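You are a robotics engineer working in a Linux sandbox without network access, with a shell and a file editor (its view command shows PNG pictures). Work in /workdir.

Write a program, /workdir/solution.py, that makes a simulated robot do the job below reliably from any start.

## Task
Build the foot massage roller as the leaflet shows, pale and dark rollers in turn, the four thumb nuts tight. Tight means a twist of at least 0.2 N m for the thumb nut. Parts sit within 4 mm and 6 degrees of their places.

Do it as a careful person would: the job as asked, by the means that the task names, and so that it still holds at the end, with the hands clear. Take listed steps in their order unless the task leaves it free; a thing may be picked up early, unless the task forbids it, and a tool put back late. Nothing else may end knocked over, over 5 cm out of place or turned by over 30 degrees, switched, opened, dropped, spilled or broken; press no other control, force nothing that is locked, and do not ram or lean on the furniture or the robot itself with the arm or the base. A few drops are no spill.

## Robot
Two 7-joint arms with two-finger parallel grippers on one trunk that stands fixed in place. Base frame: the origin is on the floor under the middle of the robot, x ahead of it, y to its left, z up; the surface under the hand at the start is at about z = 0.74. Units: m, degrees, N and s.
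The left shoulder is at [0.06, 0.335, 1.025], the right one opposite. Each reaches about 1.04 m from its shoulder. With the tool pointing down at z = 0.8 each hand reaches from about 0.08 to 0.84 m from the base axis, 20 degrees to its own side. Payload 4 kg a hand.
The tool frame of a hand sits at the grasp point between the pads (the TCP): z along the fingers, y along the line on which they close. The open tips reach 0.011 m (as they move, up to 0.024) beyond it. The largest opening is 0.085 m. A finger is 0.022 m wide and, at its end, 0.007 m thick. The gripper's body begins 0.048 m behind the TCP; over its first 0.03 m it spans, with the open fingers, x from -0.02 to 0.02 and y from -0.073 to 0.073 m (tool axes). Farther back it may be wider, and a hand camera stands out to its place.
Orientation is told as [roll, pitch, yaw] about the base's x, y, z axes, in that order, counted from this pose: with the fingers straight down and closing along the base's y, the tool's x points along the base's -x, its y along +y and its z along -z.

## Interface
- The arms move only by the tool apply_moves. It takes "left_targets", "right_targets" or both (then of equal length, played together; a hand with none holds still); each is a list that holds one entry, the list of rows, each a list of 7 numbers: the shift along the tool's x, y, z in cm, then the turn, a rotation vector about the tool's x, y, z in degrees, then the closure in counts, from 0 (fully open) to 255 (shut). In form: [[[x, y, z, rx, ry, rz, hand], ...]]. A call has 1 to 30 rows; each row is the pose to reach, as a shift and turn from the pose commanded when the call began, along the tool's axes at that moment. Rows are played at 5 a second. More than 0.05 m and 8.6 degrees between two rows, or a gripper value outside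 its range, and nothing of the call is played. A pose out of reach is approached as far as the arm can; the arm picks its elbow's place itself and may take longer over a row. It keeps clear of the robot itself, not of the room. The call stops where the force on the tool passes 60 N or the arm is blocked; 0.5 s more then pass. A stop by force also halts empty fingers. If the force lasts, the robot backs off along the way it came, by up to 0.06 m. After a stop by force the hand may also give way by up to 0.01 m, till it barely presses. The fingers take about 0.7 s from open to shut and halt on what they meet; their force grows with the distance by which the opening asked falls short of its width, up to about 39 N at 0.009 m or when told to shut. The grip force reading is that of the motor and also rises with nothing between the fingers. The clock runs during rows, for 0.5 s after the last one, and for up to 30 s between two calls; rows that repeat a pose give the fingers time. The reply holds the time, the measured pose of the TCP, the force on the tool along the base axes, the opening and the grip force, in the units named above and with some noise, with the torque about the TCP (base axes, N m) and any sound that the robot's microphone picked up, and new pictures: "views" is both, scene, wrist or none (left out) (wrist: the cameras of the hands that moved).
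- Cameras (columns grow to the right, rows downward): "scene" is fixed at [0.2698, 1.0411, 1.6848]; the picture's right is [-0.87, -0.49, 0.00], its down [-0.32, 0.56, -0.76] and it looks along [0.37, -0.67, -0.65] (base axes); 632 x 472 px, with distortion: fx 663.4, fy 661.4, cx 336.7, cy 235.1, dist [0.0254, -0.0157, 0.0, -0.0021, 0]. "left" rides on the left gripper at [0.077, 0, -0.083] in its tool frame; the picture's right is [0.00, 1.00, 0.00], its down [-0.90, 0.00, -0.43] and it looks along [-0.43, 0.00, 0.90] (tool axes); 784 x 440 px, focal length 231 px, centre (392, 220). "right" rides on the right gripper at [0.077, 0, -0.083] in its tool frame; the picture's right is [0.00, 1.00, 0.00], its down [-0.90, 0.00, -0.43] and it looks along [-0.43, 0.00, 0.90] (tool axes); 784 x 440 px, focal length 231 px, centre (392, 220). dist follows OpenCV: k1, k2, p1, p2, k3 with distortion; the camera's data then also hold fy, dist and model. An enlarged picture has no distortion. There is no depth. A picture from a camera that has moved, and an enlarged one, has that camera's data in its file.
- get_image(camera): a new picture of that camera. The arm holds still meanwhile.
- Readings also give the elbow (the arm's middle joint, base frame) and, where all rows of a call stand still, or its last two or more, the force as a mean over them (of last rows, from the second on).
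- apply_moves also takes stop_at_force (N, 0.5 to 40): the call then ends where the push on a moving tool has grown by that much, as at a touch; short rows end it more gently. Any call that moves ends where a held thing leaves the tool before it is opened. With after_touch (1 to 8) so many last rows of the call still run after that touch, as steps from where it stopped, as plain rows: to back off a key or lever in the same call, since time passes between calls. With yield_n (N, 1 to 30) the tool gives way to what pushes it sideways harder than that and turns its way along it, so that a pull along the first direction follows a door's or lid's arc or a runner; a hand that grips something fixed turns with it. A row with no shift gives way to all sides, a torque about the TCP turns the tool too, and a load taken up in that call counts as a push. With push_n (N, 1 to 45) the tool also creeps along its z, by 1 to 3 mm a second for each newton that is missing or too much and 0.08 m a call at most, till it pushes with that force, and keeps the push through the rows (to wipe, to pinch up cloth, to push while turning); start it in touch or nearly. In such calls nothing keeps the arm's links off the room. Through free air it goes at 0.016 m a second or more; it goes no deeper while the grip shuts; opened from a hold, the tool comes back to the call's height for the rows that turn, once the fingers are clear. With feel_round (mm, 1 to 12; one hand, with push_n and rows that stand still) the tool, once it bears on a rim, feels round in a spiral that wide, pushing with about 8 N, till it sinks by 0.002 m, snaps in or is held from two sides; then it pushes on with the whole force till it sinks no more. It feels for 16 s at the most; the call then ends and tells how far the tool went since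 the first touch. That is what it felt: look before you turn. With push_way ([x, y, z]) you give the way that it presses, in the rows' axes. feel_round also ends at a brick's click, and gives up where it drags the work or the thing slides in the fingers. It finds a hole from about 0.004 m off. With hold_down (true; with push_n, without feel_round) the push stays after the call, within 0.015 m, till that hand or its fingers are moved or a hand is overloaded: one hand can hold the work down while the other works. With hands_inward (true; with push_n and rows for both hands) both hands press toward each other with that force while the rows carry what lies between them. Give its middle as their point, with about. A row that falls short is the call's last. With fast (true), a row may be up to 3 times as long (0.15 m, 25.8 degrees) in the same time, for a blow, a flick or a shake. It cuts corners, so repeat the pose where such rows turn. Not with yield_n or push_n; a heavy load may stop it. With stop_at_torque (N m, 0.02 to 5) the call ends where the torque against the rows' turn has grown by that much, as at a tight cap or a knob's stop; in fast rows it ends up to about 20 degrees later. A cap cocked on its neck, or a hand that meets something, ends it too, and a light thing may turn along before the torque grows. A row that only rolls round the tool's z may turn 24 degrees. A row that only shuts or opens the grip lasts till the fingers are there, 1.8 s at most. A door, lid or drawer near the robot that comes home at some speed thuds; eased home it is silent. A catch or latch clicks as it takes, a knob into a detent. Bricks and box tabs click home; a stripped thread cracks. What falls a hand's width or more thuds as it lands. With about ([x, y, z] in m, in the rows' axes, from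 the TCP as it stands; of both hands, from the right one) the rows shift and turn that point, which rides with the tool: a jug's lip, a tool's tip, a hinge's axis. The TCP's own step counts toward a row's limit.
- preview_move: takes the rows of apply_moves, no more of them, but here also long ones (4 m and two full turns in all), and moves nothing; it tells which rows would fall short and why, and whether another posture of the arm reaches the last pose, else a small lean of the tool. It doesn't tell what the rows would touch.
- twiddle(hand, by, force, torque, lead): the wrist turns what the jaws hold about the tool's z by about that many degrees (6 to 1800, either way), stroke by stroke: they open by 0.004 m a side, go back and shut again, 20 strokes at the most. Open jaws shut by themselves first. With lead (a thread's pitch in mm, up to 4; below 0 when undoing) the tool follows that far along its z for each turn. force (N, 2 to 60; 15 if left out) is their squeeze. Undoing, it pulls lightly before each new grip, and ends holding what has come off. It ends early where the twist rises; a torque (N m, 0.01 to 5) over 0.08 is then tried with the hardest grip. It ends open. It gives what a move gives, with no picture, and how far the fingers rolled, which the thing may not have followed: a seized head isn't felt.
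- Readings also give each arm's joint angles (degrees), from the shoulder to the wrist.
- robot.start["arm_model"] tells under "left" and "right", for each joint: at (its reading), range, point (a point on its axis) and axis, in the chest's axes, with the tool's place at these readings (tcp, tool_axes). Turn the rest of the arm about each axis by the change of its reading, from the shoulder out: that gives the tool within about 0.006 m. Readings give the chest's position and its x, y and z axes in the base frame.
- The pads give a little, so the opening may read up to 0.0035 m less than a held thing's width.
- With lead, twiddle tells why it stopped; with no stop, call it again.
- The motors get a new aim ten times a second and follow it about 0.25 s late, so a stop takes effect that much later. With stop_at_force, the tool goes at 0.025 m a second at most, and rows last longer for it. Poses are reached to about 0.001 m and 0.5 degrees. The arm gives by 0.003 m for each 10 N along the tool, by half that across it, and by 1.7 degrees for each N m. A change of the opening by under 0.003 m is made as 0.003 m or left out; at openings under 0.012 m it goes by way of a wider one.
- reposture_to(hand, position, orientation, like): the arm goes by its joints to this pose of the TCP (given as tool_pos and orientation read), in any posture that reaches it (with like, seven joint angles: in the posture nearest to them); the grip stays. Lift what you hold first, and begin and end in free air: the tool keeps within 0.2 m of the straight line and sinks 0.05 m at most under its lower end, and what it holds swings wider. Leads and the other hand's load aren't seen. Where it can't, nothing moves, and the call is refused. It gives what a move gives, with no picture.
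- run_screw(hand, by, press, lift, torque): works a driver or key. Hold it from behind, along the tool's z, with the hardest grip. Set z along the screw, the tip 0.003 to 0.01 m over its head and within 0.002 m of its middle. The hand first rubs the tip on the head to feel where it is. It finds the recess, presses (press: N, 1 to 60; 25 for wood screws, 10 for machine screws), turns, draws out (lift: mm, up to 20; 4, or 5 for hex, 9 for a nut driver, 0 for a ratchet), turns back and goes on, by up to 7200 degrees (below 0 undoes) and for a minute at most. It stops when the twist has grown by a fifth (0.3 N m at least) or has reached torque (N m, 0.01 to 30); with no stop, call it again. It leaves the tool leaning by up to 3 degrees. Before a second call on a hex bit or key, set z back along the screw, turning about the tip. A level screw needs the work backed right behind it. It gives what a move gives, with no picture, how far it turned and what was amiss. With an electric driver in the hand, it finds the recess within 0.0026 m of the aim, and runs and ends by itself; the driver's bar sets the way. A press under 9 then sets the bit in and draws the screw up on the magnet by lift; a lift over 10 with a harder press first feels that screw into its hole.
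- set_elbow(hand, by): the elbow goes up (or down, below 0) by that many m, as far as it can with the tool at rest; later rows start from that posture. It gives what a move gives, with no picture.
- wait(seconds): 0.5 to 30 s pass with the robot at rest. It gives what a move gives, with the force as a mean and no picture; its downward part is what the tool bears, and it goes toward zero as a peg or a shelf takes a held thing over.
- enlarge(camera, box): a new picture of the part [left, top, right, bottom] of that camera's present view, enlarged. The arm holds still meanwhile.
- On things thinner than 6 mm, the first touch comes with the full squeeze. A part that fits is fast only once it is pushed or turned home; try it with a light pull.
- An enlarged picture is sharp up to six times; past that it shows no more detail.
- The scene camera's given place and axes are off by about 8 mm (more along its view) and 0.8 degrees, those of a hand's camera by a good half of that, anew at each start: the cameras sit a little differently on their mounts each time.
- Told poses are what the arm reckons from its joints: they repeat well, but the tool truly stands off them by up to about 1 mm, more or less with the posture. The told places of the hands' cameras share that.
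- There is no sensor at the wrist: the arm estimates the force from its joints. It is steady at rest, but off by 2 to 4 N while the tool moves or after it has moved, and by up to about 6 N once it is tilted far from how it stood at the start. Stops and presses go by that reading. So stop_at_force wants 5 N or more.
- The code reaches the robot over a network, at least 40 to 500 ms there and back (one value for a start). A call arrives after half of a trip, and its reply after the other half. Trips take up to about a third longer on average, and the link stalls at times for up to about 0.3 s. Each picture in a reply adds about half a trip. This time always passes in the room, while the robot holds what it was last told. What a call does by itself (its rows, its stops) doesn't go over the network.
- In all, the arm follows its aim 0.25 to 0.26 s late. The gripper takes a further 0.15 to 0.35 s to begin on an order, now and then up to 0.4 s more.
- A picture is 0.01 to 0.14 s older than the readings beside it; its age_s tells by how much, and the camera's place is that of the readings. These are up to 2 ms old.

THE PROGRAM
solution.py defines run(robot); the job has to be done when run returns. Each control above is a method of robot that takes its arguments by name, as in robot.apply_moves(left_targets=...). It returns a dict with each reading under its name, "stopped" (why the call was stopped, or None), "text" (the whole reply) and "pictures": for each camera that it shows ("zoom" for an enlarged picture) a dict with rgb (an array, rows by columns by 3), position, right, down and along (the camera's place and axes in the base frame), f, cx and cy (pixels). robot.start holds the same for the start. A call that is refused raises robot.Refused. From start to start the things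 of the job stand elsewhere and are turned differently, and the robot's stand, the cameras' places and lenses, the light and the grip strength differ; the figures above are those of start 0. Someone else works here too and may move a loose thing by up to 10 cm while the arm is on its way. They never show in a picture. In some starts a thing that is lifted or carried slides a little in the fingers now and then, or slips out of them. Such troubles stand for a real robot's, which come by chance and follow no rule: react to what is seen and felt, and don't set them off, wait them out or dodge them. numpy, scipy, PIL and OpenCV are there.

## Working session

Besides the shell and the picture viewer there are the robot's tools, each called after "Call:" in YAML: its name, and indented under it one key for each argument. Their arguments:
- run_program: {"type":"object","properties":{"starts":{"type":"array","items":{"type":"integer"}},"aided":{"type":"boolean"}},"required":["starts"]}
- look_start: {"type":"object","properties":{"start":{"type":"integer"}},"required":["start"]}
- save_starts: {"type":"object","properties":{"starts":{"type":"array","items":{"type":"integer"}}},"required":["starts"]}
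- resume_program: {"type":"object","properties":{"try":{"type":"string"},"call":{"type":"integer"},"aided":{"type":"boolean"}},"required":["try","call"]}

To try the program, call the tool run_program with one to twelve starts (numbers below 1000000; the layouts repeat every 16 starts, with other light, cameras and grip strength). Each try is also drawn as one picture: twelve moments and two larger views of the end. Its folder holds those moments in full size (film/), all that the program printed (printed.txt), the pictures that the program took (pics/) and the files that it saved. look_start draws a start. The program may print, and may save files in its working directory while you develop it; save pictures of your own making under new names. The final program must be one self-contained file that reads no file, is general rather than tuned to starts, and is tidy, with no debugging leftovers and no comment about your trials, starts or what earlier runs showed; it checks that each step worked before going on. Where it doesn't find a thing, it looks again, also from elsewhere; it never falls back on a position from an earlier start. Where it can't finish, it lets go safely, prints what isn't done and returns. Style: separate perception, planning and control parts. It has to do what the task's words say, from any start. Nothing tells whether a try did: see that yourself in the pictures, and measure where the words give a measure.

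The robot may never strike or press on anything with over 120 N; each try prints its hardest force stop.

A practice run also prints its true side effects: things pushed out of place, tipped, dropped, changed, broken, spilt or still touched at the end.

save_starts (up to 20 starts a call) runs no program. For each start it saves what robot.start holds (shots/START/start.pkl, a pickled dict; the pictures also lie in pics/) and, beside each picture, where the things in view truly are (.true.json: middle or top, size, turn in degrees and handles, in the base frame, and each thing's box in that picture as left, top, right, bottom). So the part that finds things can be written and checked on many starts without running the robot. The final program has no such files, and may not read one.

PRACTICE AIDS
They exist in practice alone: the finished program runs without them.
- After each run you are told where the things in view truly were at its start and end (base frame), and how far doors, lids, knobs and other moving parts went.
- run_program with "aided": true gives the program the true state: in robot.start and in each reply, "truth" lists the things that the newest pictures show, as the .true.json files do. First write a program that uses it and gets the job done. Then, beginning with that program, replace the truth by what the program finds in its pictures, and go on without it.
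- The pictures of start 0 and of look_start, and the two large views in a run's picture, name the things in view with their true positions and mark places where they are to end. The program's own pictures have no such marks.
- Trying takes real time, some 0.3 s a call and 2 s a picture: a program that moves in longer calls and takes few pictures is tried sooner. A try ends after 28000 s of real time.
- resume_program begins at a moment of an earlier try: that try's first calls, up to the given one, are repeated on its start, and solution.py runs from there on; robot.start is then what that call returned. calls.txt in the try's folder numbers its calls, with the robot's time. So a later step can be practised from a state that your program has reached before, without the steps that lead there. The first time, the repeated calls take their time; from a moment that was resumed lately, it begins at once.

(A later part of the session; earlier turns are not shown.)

```bash
cd /workdir; grep -v -E "follow_base|inspect|settle" runs/046_start207/log.txt | awk '/DROPPED/{f=1} f' | cut -c1-190 | head -120
```

```text
#251 t486 DROPPED far rail 11 13
#252 t487 recover the rail part slipped out
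#258 t496   find_base base ok [652.1  50.3 750. ] tilt 0.0 sup 0.64 moved [-0.5  1.  -0. ] px 0.9 err[1.1 1.3 0. ] dyaw 0.0 truetilt 0
#258 t496   discover rail ok [708.6  74.8 803.3] tilt 2.5 sup 0.73 moved [ 0.5  0.2 -0.4] px 0.7 err[ 0.6  0.8 -1.7] dyaw 0.7 truetilt 34
#258 t496 fill far rail
#261 t508 pick rail[708.6  74.8 803.3] -83 Grasp(side=1, grip=Grip(pitch=25.0, rise=0.002, offset=0.022), yaw=np.float64(96.6871448891137), pitch=25.0, shift=0.0, spare=0.014)
#262 t509   pick rail FAIL [709.   72.9 803.2] tilt 2.5 sup 0.45 moved [1.9 0.2 0. ] px 2.6 err[ 1.  -1.1 -1.8] dyaw 0.6 truetilt 34
#263 t510   pick rail FAIL [709.1  73.4 803.2] tilt 2.5 sup 0.44 moved [ 1.5  0.4 -0. ] px 2.3 err[ 1.1 -0.6 -1.8] dyaw 0.5 truetilt 34
#264 t512     apply_m {'stop_at_force': 12} z 0.8251 F [2.3, 0.2, -1.1] gap 0.036 
#264 t512   pick rail FAIL [708.6  74.7 803.3] tilt 2.5 sup 0.45 moved [0.1 0.  0. ] px 0.7 err[ 0.6  0.7 -1.7] dyaw 0.8 truetilt 34
#268 t516   pick rail FAIL [709.   74.7 803.3] tilt 2.5 sup 0.32 moved [ 0.2  0.4 -0. ] px 0.5 err[ 1.   0.7 -1.7] dyaw 0.6 truetilt 34
#270 t519   check_load rail FAIL [711.1  50.9 849.9] tilt 0.6 sup 0.45 moved [-1.1 -0.3  7.2] px 4.4 err[0.1 1.9 5.9] dyaw -0.1 truetilt 34
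#271 t521   check_load rail FAIL [711.6  50.7 826.5] tilt 0.2 sup 0.45 moved [-1.1 -0.3  6.2] px 4.4 err[0.6 1.7 4.5] dyaw -0.1 truetilt 34
#273 t523     apply_m {'stop_at_force': 9} z 0.8397 F [2.0, -0.1, -1.4] gap 0.0248 stopped in row 5 (left hand): the force on the tool changed 
#274 t524     apply_m {'stop_at_force': 9} z 0.8396 F [2.2, -0.1, -1.5] gap 0.0248 stopped in row 3 (left hand): the force on the tool changed 
#275 t529     apply_m {'push_n': 6} z 0.8391 F [-2.5, 1.3, 6.0] gap 0.0248 
#276 t533     apply_m {'push_n': 6, 'feel_round': 3} z 0.8316 F [1.3, 0.4, 0.1] gap 0.0248 stopped in row 2 (left hand): it sank and bears again, or is the left tool went since the first tou
#277 t538     apply_m {'push_n': 6, 'feel_round': 3} z 0.8319 F [1.1, 1.5, 0.8] gap 0.0248 stopped in row 2 (left hand): it sank and bears again, or is the left tool went since the first tou
#278 t548     apply_m {'push_n': 6, 'feel_round': 3} z 0.8312 F [3.0, -0.1, 0.4] gap 0.0248 stopped in row 2 (left hand): it sank and bears again, or is the left tool went since the first to
#279 t565     apply_m {'push_n': 6, 'feel_round': 3} z 0.8324 F [1.4, 0.0, 3.4] gap 0.0121  the left tool went since the first touch: [-0.0042, 0.0032, 0.0013]
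#279 t565 recover the rail part slipped out
#286 t577   find_base base ok [656.2  50.4 750. ] tilt 0.0 sup 0.89 moved [-0.6  4.9 -0. ] px 8.5 err[1.2 1.4 0. ] dyaw 0.4 truetilt 0
#286 t577   find_base base ok [656.6  50.4 750. ] tilt 0.0 sup 0.88 moved [-0.   0.3  0. ] px 0.2 err[1.6 1.4 0. ] dyaw 0.3 truetilt 0
#286 t577    bar posture 0 -> 1 [702.7  54.  806.8] -85 err[ 0.7  1.  -1.2] dyaw 0.6 truetilt 83
#286 t577   discover rail ok [702.7  54.  806.8] tilt 0.2 sup 0.76 moved [-0.  0. -0.] px 0.0 err[ 0.7  1.  -1.2] dyaw 0.6 truetilt 83
#286 t577 fill far rail
#289 t587 pick rail[702.7  54.  806.8] -85 Grasp(side=1, grip=Grip(pitch=25.0, rise=0.008, offset=0.0), yaw=np.float64(94.5950652577397), pitch=25.0, shift=0.0, spare=0.014)
#290 t589   pick rail ok [702.2  53.9 806.8] tilt 0.2 sup 0.58 moved [ 0.  -0.5  0. ] px 1.3 err[ 0.2  0.9 -1.2] dyaw 0.4 truetilt 83
#291 t590   pick rail ok [702.3  53.6 806.8] tilt 0.2 sup 0.66 moved [0.3 0.1 0. ] px 0.8 err[ 0.3  0.6 -1.2] dyaw 0.6 truetilt 83
#292 t592     apply_m {'stop_at_force': 12} z 0.8305 F [1.6, 0.8, -0.4] gap 0.0259 
#292 t592   pick rail ok [702.5  53.4 806.8] tilt 0.2 sup 0.69 moved [ 0.3  0.1 -0. ] px 0.7 err[ 0.5  0.4 -1.2] dyaw 0.6 truetilt 83
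#295 t595   pick rail ok [702.3  52.2 806.8] tilt 0.2 sup 1.00 moved [ 1.1 -0.2  0. ] px 3.8 err[-0.7  0.2 -1.2] dyaw -0.0 truetilt 90
#295 t595 topple_rail left
#295 t595 put_down left 
#297 t600   check_load rail ok [759.  230.1 841. ] tilt 0.6 sup 1.00 moved [-0.1  0.2  0.1] px 1.0 err[ 1.   1.1 -1. ] dyaw 0.2 truetilt 89
#298 t605     apply_m {'stop_at_force': 9} z 0.7744 F [0.9, -2.6, -0.9] gap 0.0121 
#306 t619   find_base base ok [656.1  49.7 750. ] tilt 0.0 sup 0.83 moved [0.3 0.4 0. ] px 0.4 err[1.1 0.7 0. ] dyaw 0.3 truetilt 0
#306 t619    bar posture 0 -> 1 [759.  237.5 751.1] 3 err[-0.   0.5  0.1] dyaw 0.5 truetilt 90
#306 t619   discover rail ok [759.  237.5 751.1] tilt 0.0 sup 0.99 moved [-0.  0.  0.] px 0.0 err[-0.   0.5  0.1] dyaw 0.5 truetilt 90
#306 t619   discover rail ok [759.  237.5 751. ] tilt 0.0 sup 0.99 moved [0. 0. 0.] px 0.0 err[-0.   0.5  0. ] dyaw 0.5 truetilt 90
#306 t619 pick rail[682. 457. 746.] -12 Grasp(side=1, grip=Grip(pitch=25.0, rise=0.002, offset=0.022), yaw=np.float64(168.46038826947802), pitch=25.0, shift=0.0, spare=0.014)
#307 t622   pick rail ok [682.2 456.2 746. ] tilt 0.0 sup 1.00 moved [ 0.3 -0.7 -0. ] px 0.9 err[-0.8  0.2  0. ] dyaw 0.4 truetilt 0
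#308 t624   pick rail ok [682.  456.4 746. ] tilt 0.0 sup 1.00 moved [-0.2  0.2 -0. ] px 0.4 err[-1.   0.4  0. ] dyaw 0.4 truetilt 0
#309 t626     apply_m {'stop_at_force': 12} z 0.7687 F [-0.4, 0.1, -1.4] gap 0.036 
#309 t626   pick rail ok [682.  456.7 746. ] tilt 0.0 sup 1.00 moved [-0.1  0.2 -0. ] px 0.3 err[-1.   0.7  0. ] dyaw 0.4 truetilt 0
#313 t629   pick rail ok [681.9 456.3 746. ] tilt 0.0 sup 0.96 moved [-0.  -0.4  0. ] px 0.5 err[-1.1  0.3  0. ] dyaw 0.4 truetilt 0
#315 t635   check_load rail ok [715.5  53.  839.8] tilt 0.8 sup 0.85 moved [0.4 0.1 2.1] px 1.0 err[-0.5  1.   2.8] dyaw 0.3 truetilt 0
#316 t636   check_load rail ok [716.1  52.  821.4] tilt 1.0 sup 0.84 moved [0.5 0.1 1. ] px 0.9 err[0.1 1.  1.4] dyaw 0.4 truetilt 0
#319 t641     apply_m {'stop_at_force': 9} z 0.8251 F [1.5, 0.2, -0.3] gap 0.022 stopped in row 8 (left hand): the force on the tool changed 
#320 t643     apply_m {'stop_at_force': 9} z 0.8238 F [1.4, 0.4, -2.0] gap 0.022 stopped in row 3 (left hand): the force on the tool changed 
#321 t644     apply_m {'stop_at_force': 9} z 0.8169 F [1.4, 0.2, 2.7] gap 0.022 
#326 t652   seated rail ok [715.5  51.9 794.2] tilt 0.2 sup 0.87 moved [ 0.5 -0.2  0.2] px 0.3 err[-0.5  0.9  0.2] dyaw 0.3 truetilt 0
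#326 t652 fill near rail
#329 t658 pick rail[759.  237.5 751. ] 3 Grasp(side=1, grip=Grip(pitch=25.0, rise=0.008, offset=0.0), yaw=np.float64(182.5194488493062), pitch=25.0, shift=0.0, spare=0.014)
#330 t661   pick rail ok [758.4 237.4 751. ] tilt 0.0 sup 1.00 moved [-0.6 -0.1 -0. ] px 0.7 err[-0.6  0.4  0. ] dyaw 0.5 truetilt 90
#331 t663   pick rail ok [758.2 237.2 751. ] tilt 0.0 sup 1.00 moved [-0.2 -0.1  0. ] px 0.4 err[-0.8  0.2  0. ] dyaw 0.5 truetilt 90
#332 t665     apply_m {'stop_at_force': 12} z 0.7752 F [-0.7, -0.4, -0.1] gap 0.0259 
#332 t665   pick rail ok [758.3 237.5 751. ] tilt 0.0 sup 0.99 moved [0.1 0.3 0. ] px 0.4 err[-0.7  0.5  0. ] dyaw 0.5 truetilt 90
#333 t666   pick rail ok [758.6 237.1 751. ] tilt 0.0 sup 1.00 moved [ 0.3 -0.4  0. ] px 0.8 err[-0.4  0.1  0. ] dyaw 0.6 truetilt 90
#333 t666 topple_rail left
#333 t666 put_down left 
#335 t668   check_load rail ok [760.7 239.3 773.7] tilt 0.5 sup 1.00 moved [ 0.1  0.1 -0.9] px 0.8 err[-0.3  0.3 -1.3] dyaw 0.0 truetilt 90
#336 t670     apply_m {'stop_at_force': 9} z 0.7751 F [-1.0, -1.0, 2.9] gap 0.0121 
#344 t683   find_base base ok [656.1  49.7 750. ] tilt 0.0 sup 0.83 moved [0.3 1.2 0. ] px 0.9 err[1.1 0.7 0. ] dyaw 0.3 truetilt 0
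#344 t683    bar posture 0 -> 1 [760.9 255.7 751. ] -3 err[-1.1  0.7 -0. ] dyaw 0.4 truetilt 90
#344 t683   discover rail ok [760.9 255.7 751. ] tilt 0.0 sup 0.98 moved [-0.  0.  0.] px 0.0 err[-1.1  0.7 -0. ] dyaw 0.4 truetilt 90
#344 t683   discover rail ok [760.9 255.7 751. ] tilt 0.0 sup 0.98 moved [-0. -0. -0.] px 0.0 err[-1.1  0.7 -0. ] dyaw 0.4 truetilt 90
#344 t683 pick rail[760.9 255.7 751. ] -3 Grasp(side=1, grip=Grip(pitch=25.0, rise=0.008, offset=0.0), yaw=np.float64(177.39686018080513), pitch=25.0, shift=0.0, spare=0.014)
#345 t686   pick rail ok [760.6 255.6 751. ] tilt 0.0 sup 1.00 moved [-0.2 -0.1 -0. ] px 0.3 err[-1.4  0.6 -0. ] dyaw 0.4 truetilt 90
#346 t688   pick rail ok [760.9 255.7 751. ] tilt 0.0 sup 1.00 moved [0.2 0.1 0. ] px 0.4 err[-1.1  0.7  0. ] dyaw 0.4 truetilt 90
#347 t690     apply_m {'stop_at_force': 12} z 0.7739 F [0.0, -1.5, -0.7] gap 0.0259 
#347 t690   pick rail ok [760.5 255.6 751. ] tilt 0.0 sup 1.00 moved [-0.4 -0.2  0. ] px 0.8 err[-1.5  0.6  0. ] dyaw 0.4 truetilt 90
#351 t694   pick rail ok [760.7 254.9 751. ] tilt 0.0 sup 1.00 moved [ 0.2 -0.6  0. ] px 1.6 err[-0.3  0.9  0. ] dyaw 0.3 truetilt 90
#351 t694 topple_rail left
#351 t694 put_down left 
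#353 t696   check_load rail ok [760.5 250.1 773.8] tilt 0.8 sup 1.00 moved [ 0.2  0.  -0.6] px 0.1 err[-0.5  0.1 -1.2] dyaw -0.1 truetilt 89
#354 t698     apply_m {'stop_at_force': 9} z 0.7743 F [0.8, -1.2, -1.3] gap 0.0121 
#362 t711   find_base base ok [656.3  49.8 750. ] tilt 0.0 sup 0.83 moved [-0.   0.1  0. ] px 0.1 err[1.3 0.8 0. ] dyaw 0.3 truetilt 0
#362 t711    bar posture 0 -> 1 [761.2 265.1 751.3] 2 err[0.2 1.1 0.3] dyaw -0.1 truetilt 90
#362 t711   discover rail ok [761.2 265.1 751.3] tilt 0.0 sup 0.97 moved [-0.  0.  0.] px 0.0 err[0.2 1.1 0.3] dyaw -0.1 truetilt 90
#362 t711   discover rail ok [761.2 265.1 751. ] tilt 0.0 sup 0.97 moved [0. 0. 0.] px 0.0 err[0.2 1.1 0. ] dyaw -0.1 truetilt 90
#362 t711 pick rail[761.2 265.1 751. ] 2 Grasp(side=1, grip=Grip(pitch=25.0, rise=0.008, offset=0.0), yaw=np.float64(181.94491193392562), pitch=25.0, shift=0.0, spare=0.014)
#363 t714   pick rail ok [760.5 265.1 751. ] tilt 0.0 sup 1.00 moved [-0.8  0.   0. ] px 0.8 err[-0.5  1.1  0. ] dyaw -0.0 truetilt 90
#364 t716   pick rail ok [760.7 264.9 751. ] tilt 0.0 sup 1.00 moved [ 0.2 -0.2  0. ] px 0.5 err[-0.3  0.9  0. ] dyaw -0.1 truetilt 90
#365 t718     apply_m {'stop_at_force': 12} z 0.7739 F [-0.5, -0.9, -0.2] gap 0.0259 
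#365 t718   pick rail ok [760.7 265.2 751. ] tilt 0.0 sup 1.00 moved [0.  0.2 0. ] px 0.4 err[-0.3  1.2  0. ] dyaw -0.1 truetilt 90
#366 t719   pick rail ok [760.9 264.7 751. ] tilt 0.0 sup 1.00 moved [ 0.1 -0.5  0. ] px 0.6 err[-0.1  0.7  0. ] dyaw 0.0 truetilt 90
#366 t719 topple_rail left
#366 t719 put_down left 
#368 t721   check_load rail ok [760.5 260.  771.4] tilt 0.3 sup 1.00 moved [ 0.  -0.  -0.3] px 0.4 err[-0.5  1.  -0.6] dyaw -0.3 truetilt 90
#369 t723     apply_m {'stop_at_force': 9} z 0.774 F [0.4, -0.3, 1.8] gap 0.0121 
#377 t736   find_base base ok [656.2  49.7 750. ] tilt 0.0 sup 0.84 moved [ 0.1 -0.1  0. ] px 0.1 err[1.2 0.7 0. ] dyaw 0.3 truetilt 0
#377 t736    bar posture 0 -> 1 [760.7 274.1 752.1] -0 err[-0.3  1.1  1.1] dyaw -0.1 truetilt 90
#377 t736   discover rail ok [760.6 274.1 752.1] tilt 0.1 sup 0.97 moved [-0.1  0.  -0. ] px 0.1 err[-0.4  1.1  1.1] dyaw -0.1 truetilt 90
#377 t736   discover rail ok [760.7 274.2 751. ] tilt 0.0 sup 0.98 moved [0.1 0.1 0. ] px 0.2 err[-0.3  1.2  0. ] dyaw -0.0 truetilt 90
#377 t736 pick rail[760.7 274.2 751. ] -0 Grasp(side=1, grip=Grip(pitch=25.0, rise=0.008, offset=0.0), yaw=np.float64(179.95253339650262), pitch=25.0, shift=0.0, spare=0.014)
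#378 t739   pick rail ok [759.9 273.8 751. ] tilt 0.0 sup 1.00 moved [-0.8 -0.3 -0. ] px 1.0 err[-1.1  0.8  0. ] dyaw -0.0 truetilt 90
#379 t741   pick rail ok [760.2 274.1 751. ] tilt 0.0 sup 1.00 moved [ 0.3  0.3 -0. ] px 0.4 err[-0.8  1.1  0. ] dyaw -0.1 truetilt 90
#380 t743     apply_m {'stop_at_force': 12} z 0.774 F [-1.1, 0.3, 0.2] gap 0.0268 
#380 t743   pick rail ok [759.8 274.1 751. ] tilt 0.0 sup 1.00 moved [-0.4 -0.   0. ] px 0.8 err[-1.2  1.1  0. ] dyaw -0.1 truetilt 90
#381 t744   pick rail ok [759.6 273.9 751. ] tilt 0.0 sup 1.00 moved [-0.2 -0.1  0. ] px 0.3 err[-1.4  0.9  0. ] dyaw -0.1 truetilt 90
#381 t744 topple_rail left
#381 t744 put_down left 
#383 t746   check_load rail ok [760.1 269.8 769.9] tilt 0.2 sup 1.00 moved [ 0.1  0.  -0.5] px 0.2 err[-0.9  0.8 -0.1] dyaw -0.1 truetilt 90
#384 t748     apply_m {'stop_at_force': 9} z 0.7741 F [-0.8, -1.4, 2.6] gap 0.0121 
#392 t762    bar posture 0 -> 1 [761.1 285.3 750.5] -4 err[ 0.1  1.3 -0.5] dyaw -0.2 truetilt 90
#392 t762   discover rail ok [761.1 285.3 750.5] tilt 0.0 sup 0.98 moved [-0. -0.  0.] px 0.0 err[ 0.1  1.3 -0.5] dyaw -0.2 truetilt 90
#392 t762   discover rail ok [760.8 285.3 751. ] tilt 0.0 sup 0.98 moved [-0.3 -0.  -0. ] px 0.2 err[-0.2  1.3 -0. ] dyaw -0.2 truetilt 90
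#392 t762 pick rail[760.8 285.3 751. ] -4 Grasp(side=1, grip=Grip(pitch=25.0, rise=0.008, offset=0.0), yaw=np.float64(175.77430440832003), pitch=25.0, shift=0.0, spare=0.014)
#393 t765   pick rail ok [760.4 285.2 751. ] tilt 0.0 sup 1.00 moved [-0.4 -0.1 -0. ] px 0.4 err[-0.6  1.2 -0. ] dyaw -0.2 truetilt 90
#394 t766   pick rail ok [760.5 285.1 751. ] tilt 0.0 sup 1.00 moved [ 0.1 -0.1  0. ] px 0.5 err[-0.5  1.1 -0. ] dyaw -0.3 truetilt 90
#395 t768     apply_m {'stop_at_force': 12} z 0.7745 F [0.5, -1.3, -0.6] gap 0.0259 
#395 t768   pick rail ok [760.7 285.1 751. ] tilt 0.0 sup 1.00 moved [ 0.2  0.1 -0. ] px 0.4 err[-0.3  1.1 -0. ] dyaw -0.3 truetilt 90
#399 t772   pick rail ok [760.7 285.5 751. ] tilt 0.0 sup 1.00 moved [0.  0.4 0. ] px 0.8 err[-1.3  0.5 -0. ] dyaw -0.2 truetilt 90
#399 t772 topple_rail left
#399 t772 put_down left 
#401 t775   check_load rail ok [759.5 290.3 769.4] tilt 0.4 sup 1.00 moved [-0.   0.1 -0.4] px 0.5 err[-1.5  0.3 -0.6] dyaw 0.6 truetilt 90
#402 t777     apply_m {'stop_at_force': 9} z 0.7743 F [-0.4, -0.4, 1.2] gap 0.0121 
#410 t789    bar posture 0 -> 1 [760.6 304.3 751.6] -1 err[-0.4  0.3  0.6] dyaw 0.1 truetilt 90
#410 t789   discover rail ok [760.6 304.3 751.6] tilt 0.1 sup 0.97 moved [-0.  0. -0.] px 0.0 err[-0.4  0.3  0.6] dyaw 0.1 truetilt 90
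```

```bash
cd /workdir; for s in 202 208 209; do echo "== $s"; grep -v -E "follow_base|inspect|settle|find_base" runs/046_start$s/log.txt | awk '/DROPPED near|near rail/{f=1} f' | cut -c1-170 | head -48; done
```

```text
== 202
#297 t608 fill near rail
#300 t614 pick rail[750.4 460.5 746. ] -13 Grasp(side=1, grip=Grip(pitch=25.0, rise=0.002, offset=0.022), yaw=np.float64(166.8544825444711), pitch=25.0, shift=0.0, spare=
#301 t618   pick rail ok [750.  460.1 746. ] tilt 0.0 sup 1.00 moved [-0.3 -0.5  0. ] px 1.2 err[-0.   1.1 -0. ] dyaw -0.4 truetilt 0
#302 t620   pick rail ok [749.3 460.  746. ] tilt 0.0 sup 1.00 moved [-0.6 -0.3 -0. ] px 1.0 err[-0.7  1.  -0. ] dyaw -0.4 truetilt 0
#303 t622     apply_m {'stop_at_force': 12} z 0.7681 F [-1.3, -0.7, 2.4] gap 0.0361 
#303 t622   pick rail ok [749.4 460.4 746. ] tilt 0.0 sup 1.00 moved [-0.   0.4 -0. ] px 0.9 err[-0.6  1.4 -0. ] dyaw -0.4 truetilt 0
#307 t626   pick rail ok [749.3 460.4 746. ] tilt 0.0 sup 0.87 moved [-0.1 -0.   0. ] px 0.5 err[-0.7  1.4 -0. ] dyaw -0.5 truetilt 0
#311 t634 DROPPED near rail 9 12
#312 t635 recover the rail part slipped out
#318 t646    posture 0 -> 2 [549.2  44.8 747. ] -0 err[ 0.2  0.8 -0. ] dyaw 0.0 truetilt 0
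#318 t646   review nut FAIL [549.   44.8 747. ] tilt 0.0 sup 0.26 moved [-0.2 -0.  -0. ] px 0.2 err[ 0.   0.8 -0. ] dyaw 0.0 truetilt 0
#318 t646    posture 0 -> 2 [550.7  99.6 747. ] 0 err[0.7 1.6 0. ] dyaw 0.0 truetilt 0
#318 t646   review nut FAIL [550.8  99.5 747. ] tilt 0.0 sup 0.18 moved [ 0.1 -0.1  0. ] px 0.1 err[0.8 1.5 0. ] dyaw 0.0 truetilt 0
#318 t646   review nut ok [551.8  -9.2 747. ] tilt 0.0 sup 0.53 moved [-0.  0. -0.] px 0.0 err[ 0.8  0.8 -0. ] dyaw 0.0 truetilt 0
#318 t646   discover rail ok [560.   53.2 758.4] tilt 0.2 sup 0.92 moved [ 0. -0. -0.] px 0.0 err[ 1.   0.2 -1.6] dyaw 0.4 truetilt 180
#318 t646   discover nut ok [549.7  44.9 744. ] tilt 0.1 sup 1.00 moved [-0.7  0.1 -3. ] px 0.7 err[ 0.7  0.9 -3. ] dyaw 0.0 truetilt 0
#318 t646   discover nut ok [550.4  44.8 747. ] tilt 0.0 sup 1.00 moved [ 0.7 -0.  -0. ] px 0.6 err[ 1.4  0.8 -0. ] dyaw 0.0 truetilt 0
#318 t646 survey
#327 t672    posture 0 -> 1 [547.5 148.6 753. ] 15 err[ -3.5 -10.4   6. ] dyaw 0.0 truetilt 0
#327 t672   review nut ok [547.9 141.6 753. ] tilt 0.0 sup 0.72 moved [-1.4 -6.9 -0. ] px 5.7 err[ -3.1 -17.4   6. ] dyaw 0.0 truetilt 0
#327 t672   review nut ok [552.8  -9.7 747. ] tilt 0.0 sup 1.00 moved [ 0. -0. -0.] px 0.0 err[ 1.8  0.3 -0. ] dyaw 0.0 truetilt 0
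#327 t672   review rail ok [561.5  53.  761.5] tilt 1.7 sup 0.91 moved [0.  0.1 0.2] px 0.0 err[2.5 0.  1.5] dyaw -0.5 truetilt 180
#327 t672   review nut ok [550.8  44.4 747. ] tilt 0.0 sup 1.00 moved [ 0. -0. -0.] px 0.0 err[ 1.8  0.4 -0. ] dyaw 0.0 truetilt 0
#327 t672    posture 0 -> 1 [557.5 160.3 753. ] -180 err[6.5 1.3 6. ] dyaw 0.0 truetilt 0
#327 t672   discover nut ok [556.9 160.  751.7] tilt 0.1 sup 1.00 moved [ 0.5  0.3 -1.3] px 0.2 err[5.9 1.  4.7] dyaw 0.0 truetilt 0
#347 t722    posture 0 -> 1 [630.3   5.2 791. ] 166 err[79.3 15.2 44. ] dyaw 0.0 truetilt 0
#347 t722   discover nut ok [637.4   4.  800.7] tilt 10.9 sup 0.56 moved [-7.2 -0.6  9.7] px 1.1 err[86.4 14.  53.7] dyaw 0.0 truetilt 0
#347 t722 fill near rail
#351 t734 pick nut[637.4   4.  800.7] 163 Grasp(side=1, grip=Grip(pitch=0.0, rise=0.003, offset=0.0), yaw=np.float64(72.9748177823111), pitch=40.0, shift=0.0, spare=0.014
#352 t736   pick nut FAIL [637.4   3.1 800.7] tilt 10.9 sup 0.32 moved [-0.2  0.8 -0. ] px 2.0 err[86.4 13.1 53.7] dyaw 0.0 truetilt 0
#353 t737   pick nut FAIL [636.5   3.4 800.5] tilt 10.9 sup 0.32 moved [ 0.8  0.8 -0. ] px 1.8 err[85.5 13.4 53.5] dyaw 0.0 truetilt 0
#354 t739     apply_m {'stop_at_force': 12} z 0.8159 F [-0.8, -0.9, -0.4] gap 0.0279 
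#354 t739   pick nut FAIL [636.8   4.1 800.6] tilt 10.9 sup 0.25 moved [ 0.6  0.1 -0. ] px 1.2 err[85.8 14.1 53.6] dyaw 0.0 truetilt 0
#355 t741 recover the fingers did not shut on the nut part
#361 t753   review nut ok [552.1  -8.1 747. ] tilt 0.0 sup 0.95 moved [-0.  0. -0.] px 0.0 err[ 1.1  1.9 -0. ] dyaw 0.0 truetilt 0
#361 t753   review rail ok [560.   54.3 759.2] tilt 0.3 sup 0.91 moved [-1.3 -1.5 -2.3] px 1.1 err[ 1.   1.3 -0.8] dyaw 0.6 truetilt 180
#361 t753   review nut ok [550.1  45.5 747. ] tilt 0.0 sup 1.00 moved [-0.  0.  0.] px 0.0 err[ 1.1  1.5 -0. ] dyaw 0.0 truetilt 0
#361 t753   review nut FAIL [637.2   3.3 799.8] tilt 10.8 sup 0.40 moved [ 0.2  0.8 -0.8] px 1.1 err[86.2 13.3 52.8] dyaw 0.0 truetilt 0
#361 t753 survey
#370 t775    posture 1 -> 1 [551.6 136.4 753. ] -170 err[  0.6 -22.6   6. ] dyaw 0.0 truetilt 0
#370 t775   review nut ok [551.6 135.4 753. ] tilt 0.0 sup 1.00 moved [0.2 1.  0. ] px 0.7 err[  0.6 -23.6   6. ] dyaw 0.0 truetilt 0
#370 t775   review nut ok [552.7  -9.3 747. ] tilt 0.0 sup 1.00 moved [-0. -0. -0.] px 0.0 err[ 1.7  0.7 -0. ] dyaw 0.0 truetilt 0
#370 t775   review rail ok [561.3  53.2 761. ] tilt 1.4 sup 0.89 moved [0.  0.1 0.3] px 0.0 err[2.3 0.2 1. ] dyaw -0.3 truetilt 180
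#370 t775    posture 0 -> 2 [548.1  44.8 747. ] -0 err[-0.9  0.8 -0. ] dyaw 0.0 truetilt 0
#370 t775   review nut ok [547.9  45.  747. ] tilt 0.0 sup 0.89 moved [-0.2  0.2 -0. ] px 0.2 err[-1.1  1.  -0. ] dyaw 0.0 truetilt 0
#370 t775    posture 0 -> 1 [556.5 156.6 753. ] 118 err[ 5.5 -2.4  6. ] dyaw 0.0 truetilt 0
#370 t775    posture 0 -> 1 [973.3 201.3 771. ] -62 err[422.3  42.3  24. ] dyaw 0.0 truetilt 0
#370 t775    posture 0 -> 2 [954.2 191.1 785. ] -0 err[403.2  32.1  38. ] dyaw 0.0 truetilt 0
== 208
#299 t574 fill near rail
#302 t579 pick rail[732.2 223.5 751. ] -47 Grasp(side=1, grip=Grip(pitch=25.0, rise=0.002, offset=0.022), yaw=np.float64(133.28111525342788), pitch=25.0, shift=-0.075, sp
#303 t581   pick rail ok [732.3 223.2 751. ] tilt 0.0 sup 0.70 moved [ 0.3 -0.2 -0. ] px 0.3 err[ 0.3  1.2 -0. ] dyaw 0.3 truetilt 90
#304 t583   pick rail ok [732.5 223.2 751. ] tilt 0.0 sup 1.00 moved [0.2 0.2 0. ] px 0.5 err[ 0.5  1.2 -0. ] dyaw 0.3 truetilt 90
#305 t585     apply_m {'stop_at_force': 12} z 0.769 F [0.1, -0.4, -0.1] gap 0.0269 
#305 t585   pick rail ok [732.6 222.7 751. ] tilt 0.0 sup 1.00 moved [ 0.4 -0.3  0. ] px 1.1 err[ 0.6  0.7 -0. ] dyaw 0.3 truetilt 90
#309 t589   pick rail ok [732.7 222.7 751. ] tilt 0.0 sup 1.00 moved [0.  0.2 0. ] px 0.8 err[ 0.7 -0.3 -0. ] dyaw 0.4 truetilt 90
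#309 t589 put_down left   
#311 t592   check_load rail ok [729.8 251.  771. ] tilt 0.5 sup 1.00 moved [-0.   0.1 -0.1] px 1.5 err[0.8 1.  0. ] dyaw 0.1 truetilt 90
#312 t594     apply_m {'stop_at_force': 9} z 0.7686 F [-1.0, -0.4, 3.7] gap 0.0119 
#313 t595 pick rail[730. 250. 751.] 0 Grasp(side=1, grip=Grip(pitch=25.0, rise=0.008, offset=0.0), yaw=np.float64(180.10844080604917), pitch=25.0, shift=0.0, spare=0.008)
#315 t598   pick rail ok [729.5 249.8 751. ] tilt 0.0 sup 0.95 moved [-0.5 -0.2 -0. ] px 0.6 err[-0.5  0.8 -0. ] dyaw 0.1 truetilt 90
#316 t600   pick rail ok [729.9 249.7 751. ] tilt 0.0 sup 0.86 moved [ 0.5 -0.1  0. ] px 0.7 err[-0.1  0.7  0. ] dyaw 0.1 truetilt 90
#317 t602     apply_m {'stop_at_force': 12} z 0.7748 F [-0.9, 1.0, 2.0] gap 0.0189 
#317 t602   pick rail ok [729.8 249.6 751. ] tilt 0.0 sup 0.93 moved [-0.2 -0.1  0. ] px 0.3 err[-0.2  0.6  0. ] dyaw 0.1 truetilt 90
#321 t606   pick rail ok [729.6 248.2 751. ] tilt 0.0 sup 1.00 moved [-0.2 -1.4  0. ] px 3.1 err[0.6 0.2 0. ] dyaw -0.1 truetilt 89
#321 t606 topple_rail left
#321 t606 put_down left 
#323 t608   check_load rail ok [730.2 260.7 787.8] tilt 0.6 sup 1.00 moved [ 0.1  0.2 -0.3] px 0.5 err[ 0.2  0.7 -0.2] dyaw -0.1 truetilt 90
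#324 t611     apply_m {'stop_at_force': 9} z 0.7741 F [-0.1, -0.4, 3.0] gap 0.0119 
#332 t624    bar posture 0 -> 1 [730.1 274.2 751. ] -0 err[0.1 1.2 0. ] dyaw -0.1 truetilt 90
#332 t624   discover rail ok [730.1 274.2 751. ] tilt 0.2 sup 0.98 moved [-0. -0.  0.] px 0.0 err[0.1 1.2 0. ] dyaw -0.1 truetilt 90
#332 t624   discover rail ok [730.3 274.2 751. ] tilt 0.0 sup 0.98 moved [0.3 0.  0. ] px 0.2 err[0.3 1.2 0. ] dyaw -0.1 truetilt 90
#332 t624 pick rail[730.3 274.2 751. ] -0 Grasp(side=1, grip=Grip(pitch=25.0, rise=0.008, offset=0.0), yaw=np.float64(179.91090077526275), pitch=25.0, shift=0.0, spare=0.
#333 t628   pick rail ok [730.  275.1 751. ] tilt 0.0 sup 1.00 moved [-0.4  0.9 -0. ] px 1.1 err[-0.   2.1  0. ] dyaw -0.1 truetilt 90
#334 t630   pick rail ok [729.7 274.2 751. ] tilt 0.0 sup 1.00 moved [-0.3 -0.8  0. ] px 1.4 err[-0.3  1.2  0. ] dyaw -0.1 truetilt 90
#335 t632     apply_m {'stop_at_force': 12} z 0.7749 F [-0.9, 0.1, 0.8] gap 0.0269 
#335 t632   pick rail ok [730.  274.3 751. ] tilt 0.0 sup 1.00 moved [0.3 0.1 0. ] px 0.5 err[0.  1.3 0. ] dyaw -0.2 truetilt 90
#339 t635   pick rail ok [729.5 274.7 751. ] tilt 0.0 sup 1.00 moved [-0.5  0.4 -0. ] px 1.1 err[0.5 0.7 0. ] dyaw -0.2 truetilt 90
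#339 t635 topple_rail left
#339 t635 put_down left 
#341 t638   check_load rail ok [729.9 270.2 770.8] tilt 0.1 sup 1.00 moved [ 0.1  0.  -0.1] px 0.2 err[-0.1  0.2 -0.2] dyaw 0.3 truetilt 90
#342 t640     apply_m {'stop_at_force': 9} z 0.7736 F [-0.6, 0.6, 2.1] gap 0.0119 
#350 t653    bar posture 0 -> 1 [731.1 284.1 751.7] -1 err[0.1 1.1 0.7] dyaw 0.3 truetilt 90
#350 t653   discover rail ok [731.1 284.1 751.7] tilt 0.1 sup 0.98 moved [-0. -0.  0.] px 0.0 err[0.1 1.1 0.7] dyaw 0.3 truetilt 90
#350 t653   discover rail ok [731.2 284.1 751. ] tilt 0.0 sup 0.98 moved [0.1 0.  0. ] px 0.1 err[0.2 1.1 0. ] dyaw 0.3 truetilt 90
#350 t653 pick rail[731.2 284.1 751. ] -1 Grasp(side=1, grip=Grip(pitch=25.0, rise=0.008, offset=0.0), yaw=np.float64(179.33805071525418), pitch=25.0, shift=0.0, spare=0.
#351 t656   pick rail ok [730.8 284.1 751. ] tilt 0.0 sup 1.00 moved [-0.4 -0.  -0. ] px 0.5 err[-0.2  1.1  0. ] dyaw 0.3 truetilt 90
#352 t658   pick rail ok [730.4 284.  751. ] tilt 0.0 sup 1.00 moved [-0.3 -0.1 -0. ] px 0.6 err[-0.6  1.   0. ] dyaw 0.3 truetilt 90
#353 t660     apply_m {'stop_at_force': 12} z 0.7745 F [-1.1, -0.6, 1.5] gap 0.0259 
#353 t660   pick rail ok [730.9 283.9 751. ] tilt 0.0 sup 1.00 moved [ 0.5 -0.1  0. ] px 0.9 err[-0.1  0.9  0. ] dyaw 0.3 truetilt 90
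#355 t662   pick rail ok [730.8 284.2 751. ] tilt 0.0 sup 1.00 moved [-0.1  0.2  0. ] px 0.7 err[-0.2  1.2  0. ] dyaw 0.3 truetilt 90
#355 t662 topple_rail left
#355 t662 put_down left 
#357 t664   check_load rail ok [729.6 280.3 771.3] tilt 0.5 sup 1.00 moved [ 0.1 -0.1 -0.1] px 0.4 err[ 0.6  0.3 -0.7] dyaw 0.2 truetilt 90
#358 t666     apply_m {'stop_at_force': 9} z 0.775 F [-0.6, -0.1, 2.9] gap 0.0119 
#366 t679    bar posture 0 -> 1 [730.9 293.7 751.1] 0 err[-0.1  0.7  0.1] dyaw 0.2 truetilt 90
#366 t679   discover rail ok [730.9 293.7 751.1] tilt 0.2 sup 0.98 moved [-0.  0.  0.] px 0.0 err[-0.1  0.7  0.1] dyaw 0.2 truetilt 90
== 209
#303 t607 fill near rail
#306 t613 pick rail[693.4 471.1 746. ] 2 Grasp(side=1, grip=Grip(pitch=25.0, rise=0.002, offset=0.022), yaw=np.float64(182.3535437443058), pitch=25.0, shift=0.0, spare=0.
#307 t617   pick rail ok [693.5 470.9 746. ] tilt 0.0 sup 1.00 moved [ 0.  -0.3  0. ] px 0.5 err[ 0.5 -0.1  0. ] dyaw 0.3 truetilt 0
#308 t618   pick rail ok [692.8 470.9 746. ] tilt 0.0 sup 1.00 moved [-0.7  0.1 -0. ] px 1.1 err[-0.2 -0.1  0. ] dyaw 0.3 truetilt 0
#309 t620     apply_m {'stop_at_force': 12} z 0.7685 F [2.9, 1.3, 1.7] gap 0.0368 
#309 t620   pick rail ok [693.  470.9 746. ] tilt 0.0 sup 1.00 moved [ 0.2 -0.  -0. ] px 0.4 err[-0.  -0.1  0. ] dyaw 0.3 truetilt 0
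#313 t625   pick rail ok [692.9 470.9 746. ] tilt 0.0 sup 1.00 moved [-0.1  0.   0. ] px 0.2 err[-0.1 -0.1  0. ] dyaw 0.3 truetilt 0
#317 t633 DROPPED near rail 7 14
#318 t634 recover the rail part slipped out
#324 t644   review nut ok [540.5 -39.4 747. ] tilt 0.0 sup 0.98 moved [-0. -0. -0.] px 0.0 err[ 0.5  0.6 -0. ] dyaw 0.0 truetilt 0
#324 t644   review nut ok [541.5 119.4 747. ] tilt 0.0 sup 0.98 moved [ 0. -0. -0.] px 0.0 err[ 0.5  0.4 -0. ] dyaw 0.0 truetilt 0
#324 t644   review nut ok [541.  60. 747.] tilt 0.0 sup 0.95 moved [ 0.  0. -0.] px 0.0 err[ 1. -0. -0.] dyaw 0.0 truetilt 0
#324 t644 survey
#333 t670   review nut ok [541.  -39.7 747. ] tilt 0.0 sup 0.98 moved [ 0.  0. -0.] px 0.0 err[ 1.   0.3 -0. ] dyaw 0.0 truetilt 0
#333 t670   review nut ok [541.8 119.9 747. ] tilt 0.0 sup 1.00 moved [-0.  0. -0.] px 0.0 err[ 0.8  0.9 -0. ] dyaw 0.0 truetilt 0
#333 t670   review nut ok [541.5 200.  747. ] tilt 0.0 sup 0.97 moved [-0. -0. -0.] px 0.0 err[ 1.5 -0.  -0. ] dyaw 0.0 truetilt 0
#333 t670   review nut ok [541.1  59.9 747. ] tilt 0.0 sup 0.99 moved [ 0.  0. -0.] px 0.0 err[ 1.1 -0.1 -0. ] dyaw 0.0 truetilt 0
#353 t740 fill near rail
#357 t761 recover no rail part is at hand
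#357 t761 survey
#366 t782   review nut ok [541.  -39.7 747. ] tilt 0.0 sup 1.00 moved [-0.  0. -0.] px 0.0 err[ 1.   0.3 -0. ] dyaw 0.0 truetilt 0
#366 t782   review nut ok [541.6 119.9 747. ] tilt 0.0 sup 1.00 moved [ 0. -0. -0.] px 0.0 err[ 0.6  0.9 -0. ] dyaw 0.0 truetilt 0
#366 t782   review nut ok [541.  200.1 747. ] tilt 0.0 sup 0.93 moved [-0.  0. -0.] px 0.0 err[ 1.   0.1 -0. ] dyaw 0.0 truetilt 0
#366 t782   review nut ok [541.3  59.7 747. ] tilt 0.0 sup 0.98 moved [ 0. -0. -0.] px 0.0 err[ 1.3 -0.3 -0. ] dyaw 0.0 truetilt 0
#386 t853 fill near rail
#390 t874 recover no rail part is at hand
#390 t874 survey
#399 t895   review nut ok [540.8 -39.8 747. ] tilt 0.0 sup 1.00 moved [-0. -0. -0.] px 0.0 err[ 0.8  0.2 -0. ] dyaw 0.0 truetilt 0
#399 t895   review nut ok [541.6 119.9 747. ] tilt 0.0 sup 1.00 moved [-0.  0. -0.] px 0.0 err[ 0.6  0.9 -0. ] dyaw 0.0 truetilt 0
#399 t895   review nut ok [541.1 200.  747. ] tilt 0.0 sup 0.97 moved [-0.  0. -0.] px 0.0 err[ 1.1  0.  -0. ] dyaw 0.0 truetilt 0
#399 t895   review nut ok [541.   59.8 747. ] tilt 0.0 sup 0.95 moved [-0.  0. -0.] px 0.0 err[ 1.  -0.2 -0. ] dyaw 0.0 truetilt 0
#419 t969 fill near rail
#423 t989 recover no rail part is at hand
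#423 t989 survey
#432 t1010   review nut ok [540.9 -39.7 747. ] tilt 0.0 sup 1.00 moved [-0.  0. -0.] px 0.0 err[ 0.9  0.3 -0. ] dyaw 0.0 truetilt 0
#432 t1010   review nut ok [541.3 119.7 747. ] tilt 0.0 sup 1.00 moved [-0. -0. -0.] px 0.0 err[ 0.3  0.7 -0. ] dyaw 0.0 truetilt 0
#432 t1010   review nut ok [540.8 199.7 747. ] tilt 0.0 sup 0.97 moved [-0.  0. -0.] px 0.0 err[ 0.8 -0.3 -0. ] dyaw 0.0 truetilt 0
#432 t1010   review nut ok [541.1  59.8 747. ] tilt 0.0 sup 0.96 moved [ 0.  0. -0.] px 0.0 err[ 1.1 -0.2 -0. ] dyaw 0.0 truetilt 0
#452 t1078 fill near rail
#456 t1099 recover no rail part is at hand
#456 t1099 survey
#465 t1121   review nut ok [541.2 -39.6 747. ] tilt 0.0 sup 1.00 moved [ 0. -0. -0.] px 0.0 err[ 1.2  0.4 -0. ] dyaw 0.0 truetilt 0
#465 t1121   review nut ok [541.8 119.9 747. ] tilt 0.0 sup 1.00 moved [-0.  0.  0.] px 0.0 err[ 0.8  0.9 -0. ] dyaw 0.0 truetilt 0
#465 t1121   review nut ok [541.1 199.8 747. ] tilt 0.0 sup 0.97 moved [-0.  0. -0.] px 0.0 err[ 1.1 -0.2 -0. ] dyaw 0.0 truetilt 0
#465 t1121   review nut ok [541.5  60.  747. ] tilt 0.0 sup 1.00 moved [ 0.  0. -0.] px 0.0 err[ 1.5 -0.  -0. ] dyaw 0.0 truetilt 0
#485 t1190 fill near rail
#489 t1211 recover no rail part is at hand
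#489 t1211 survey
```

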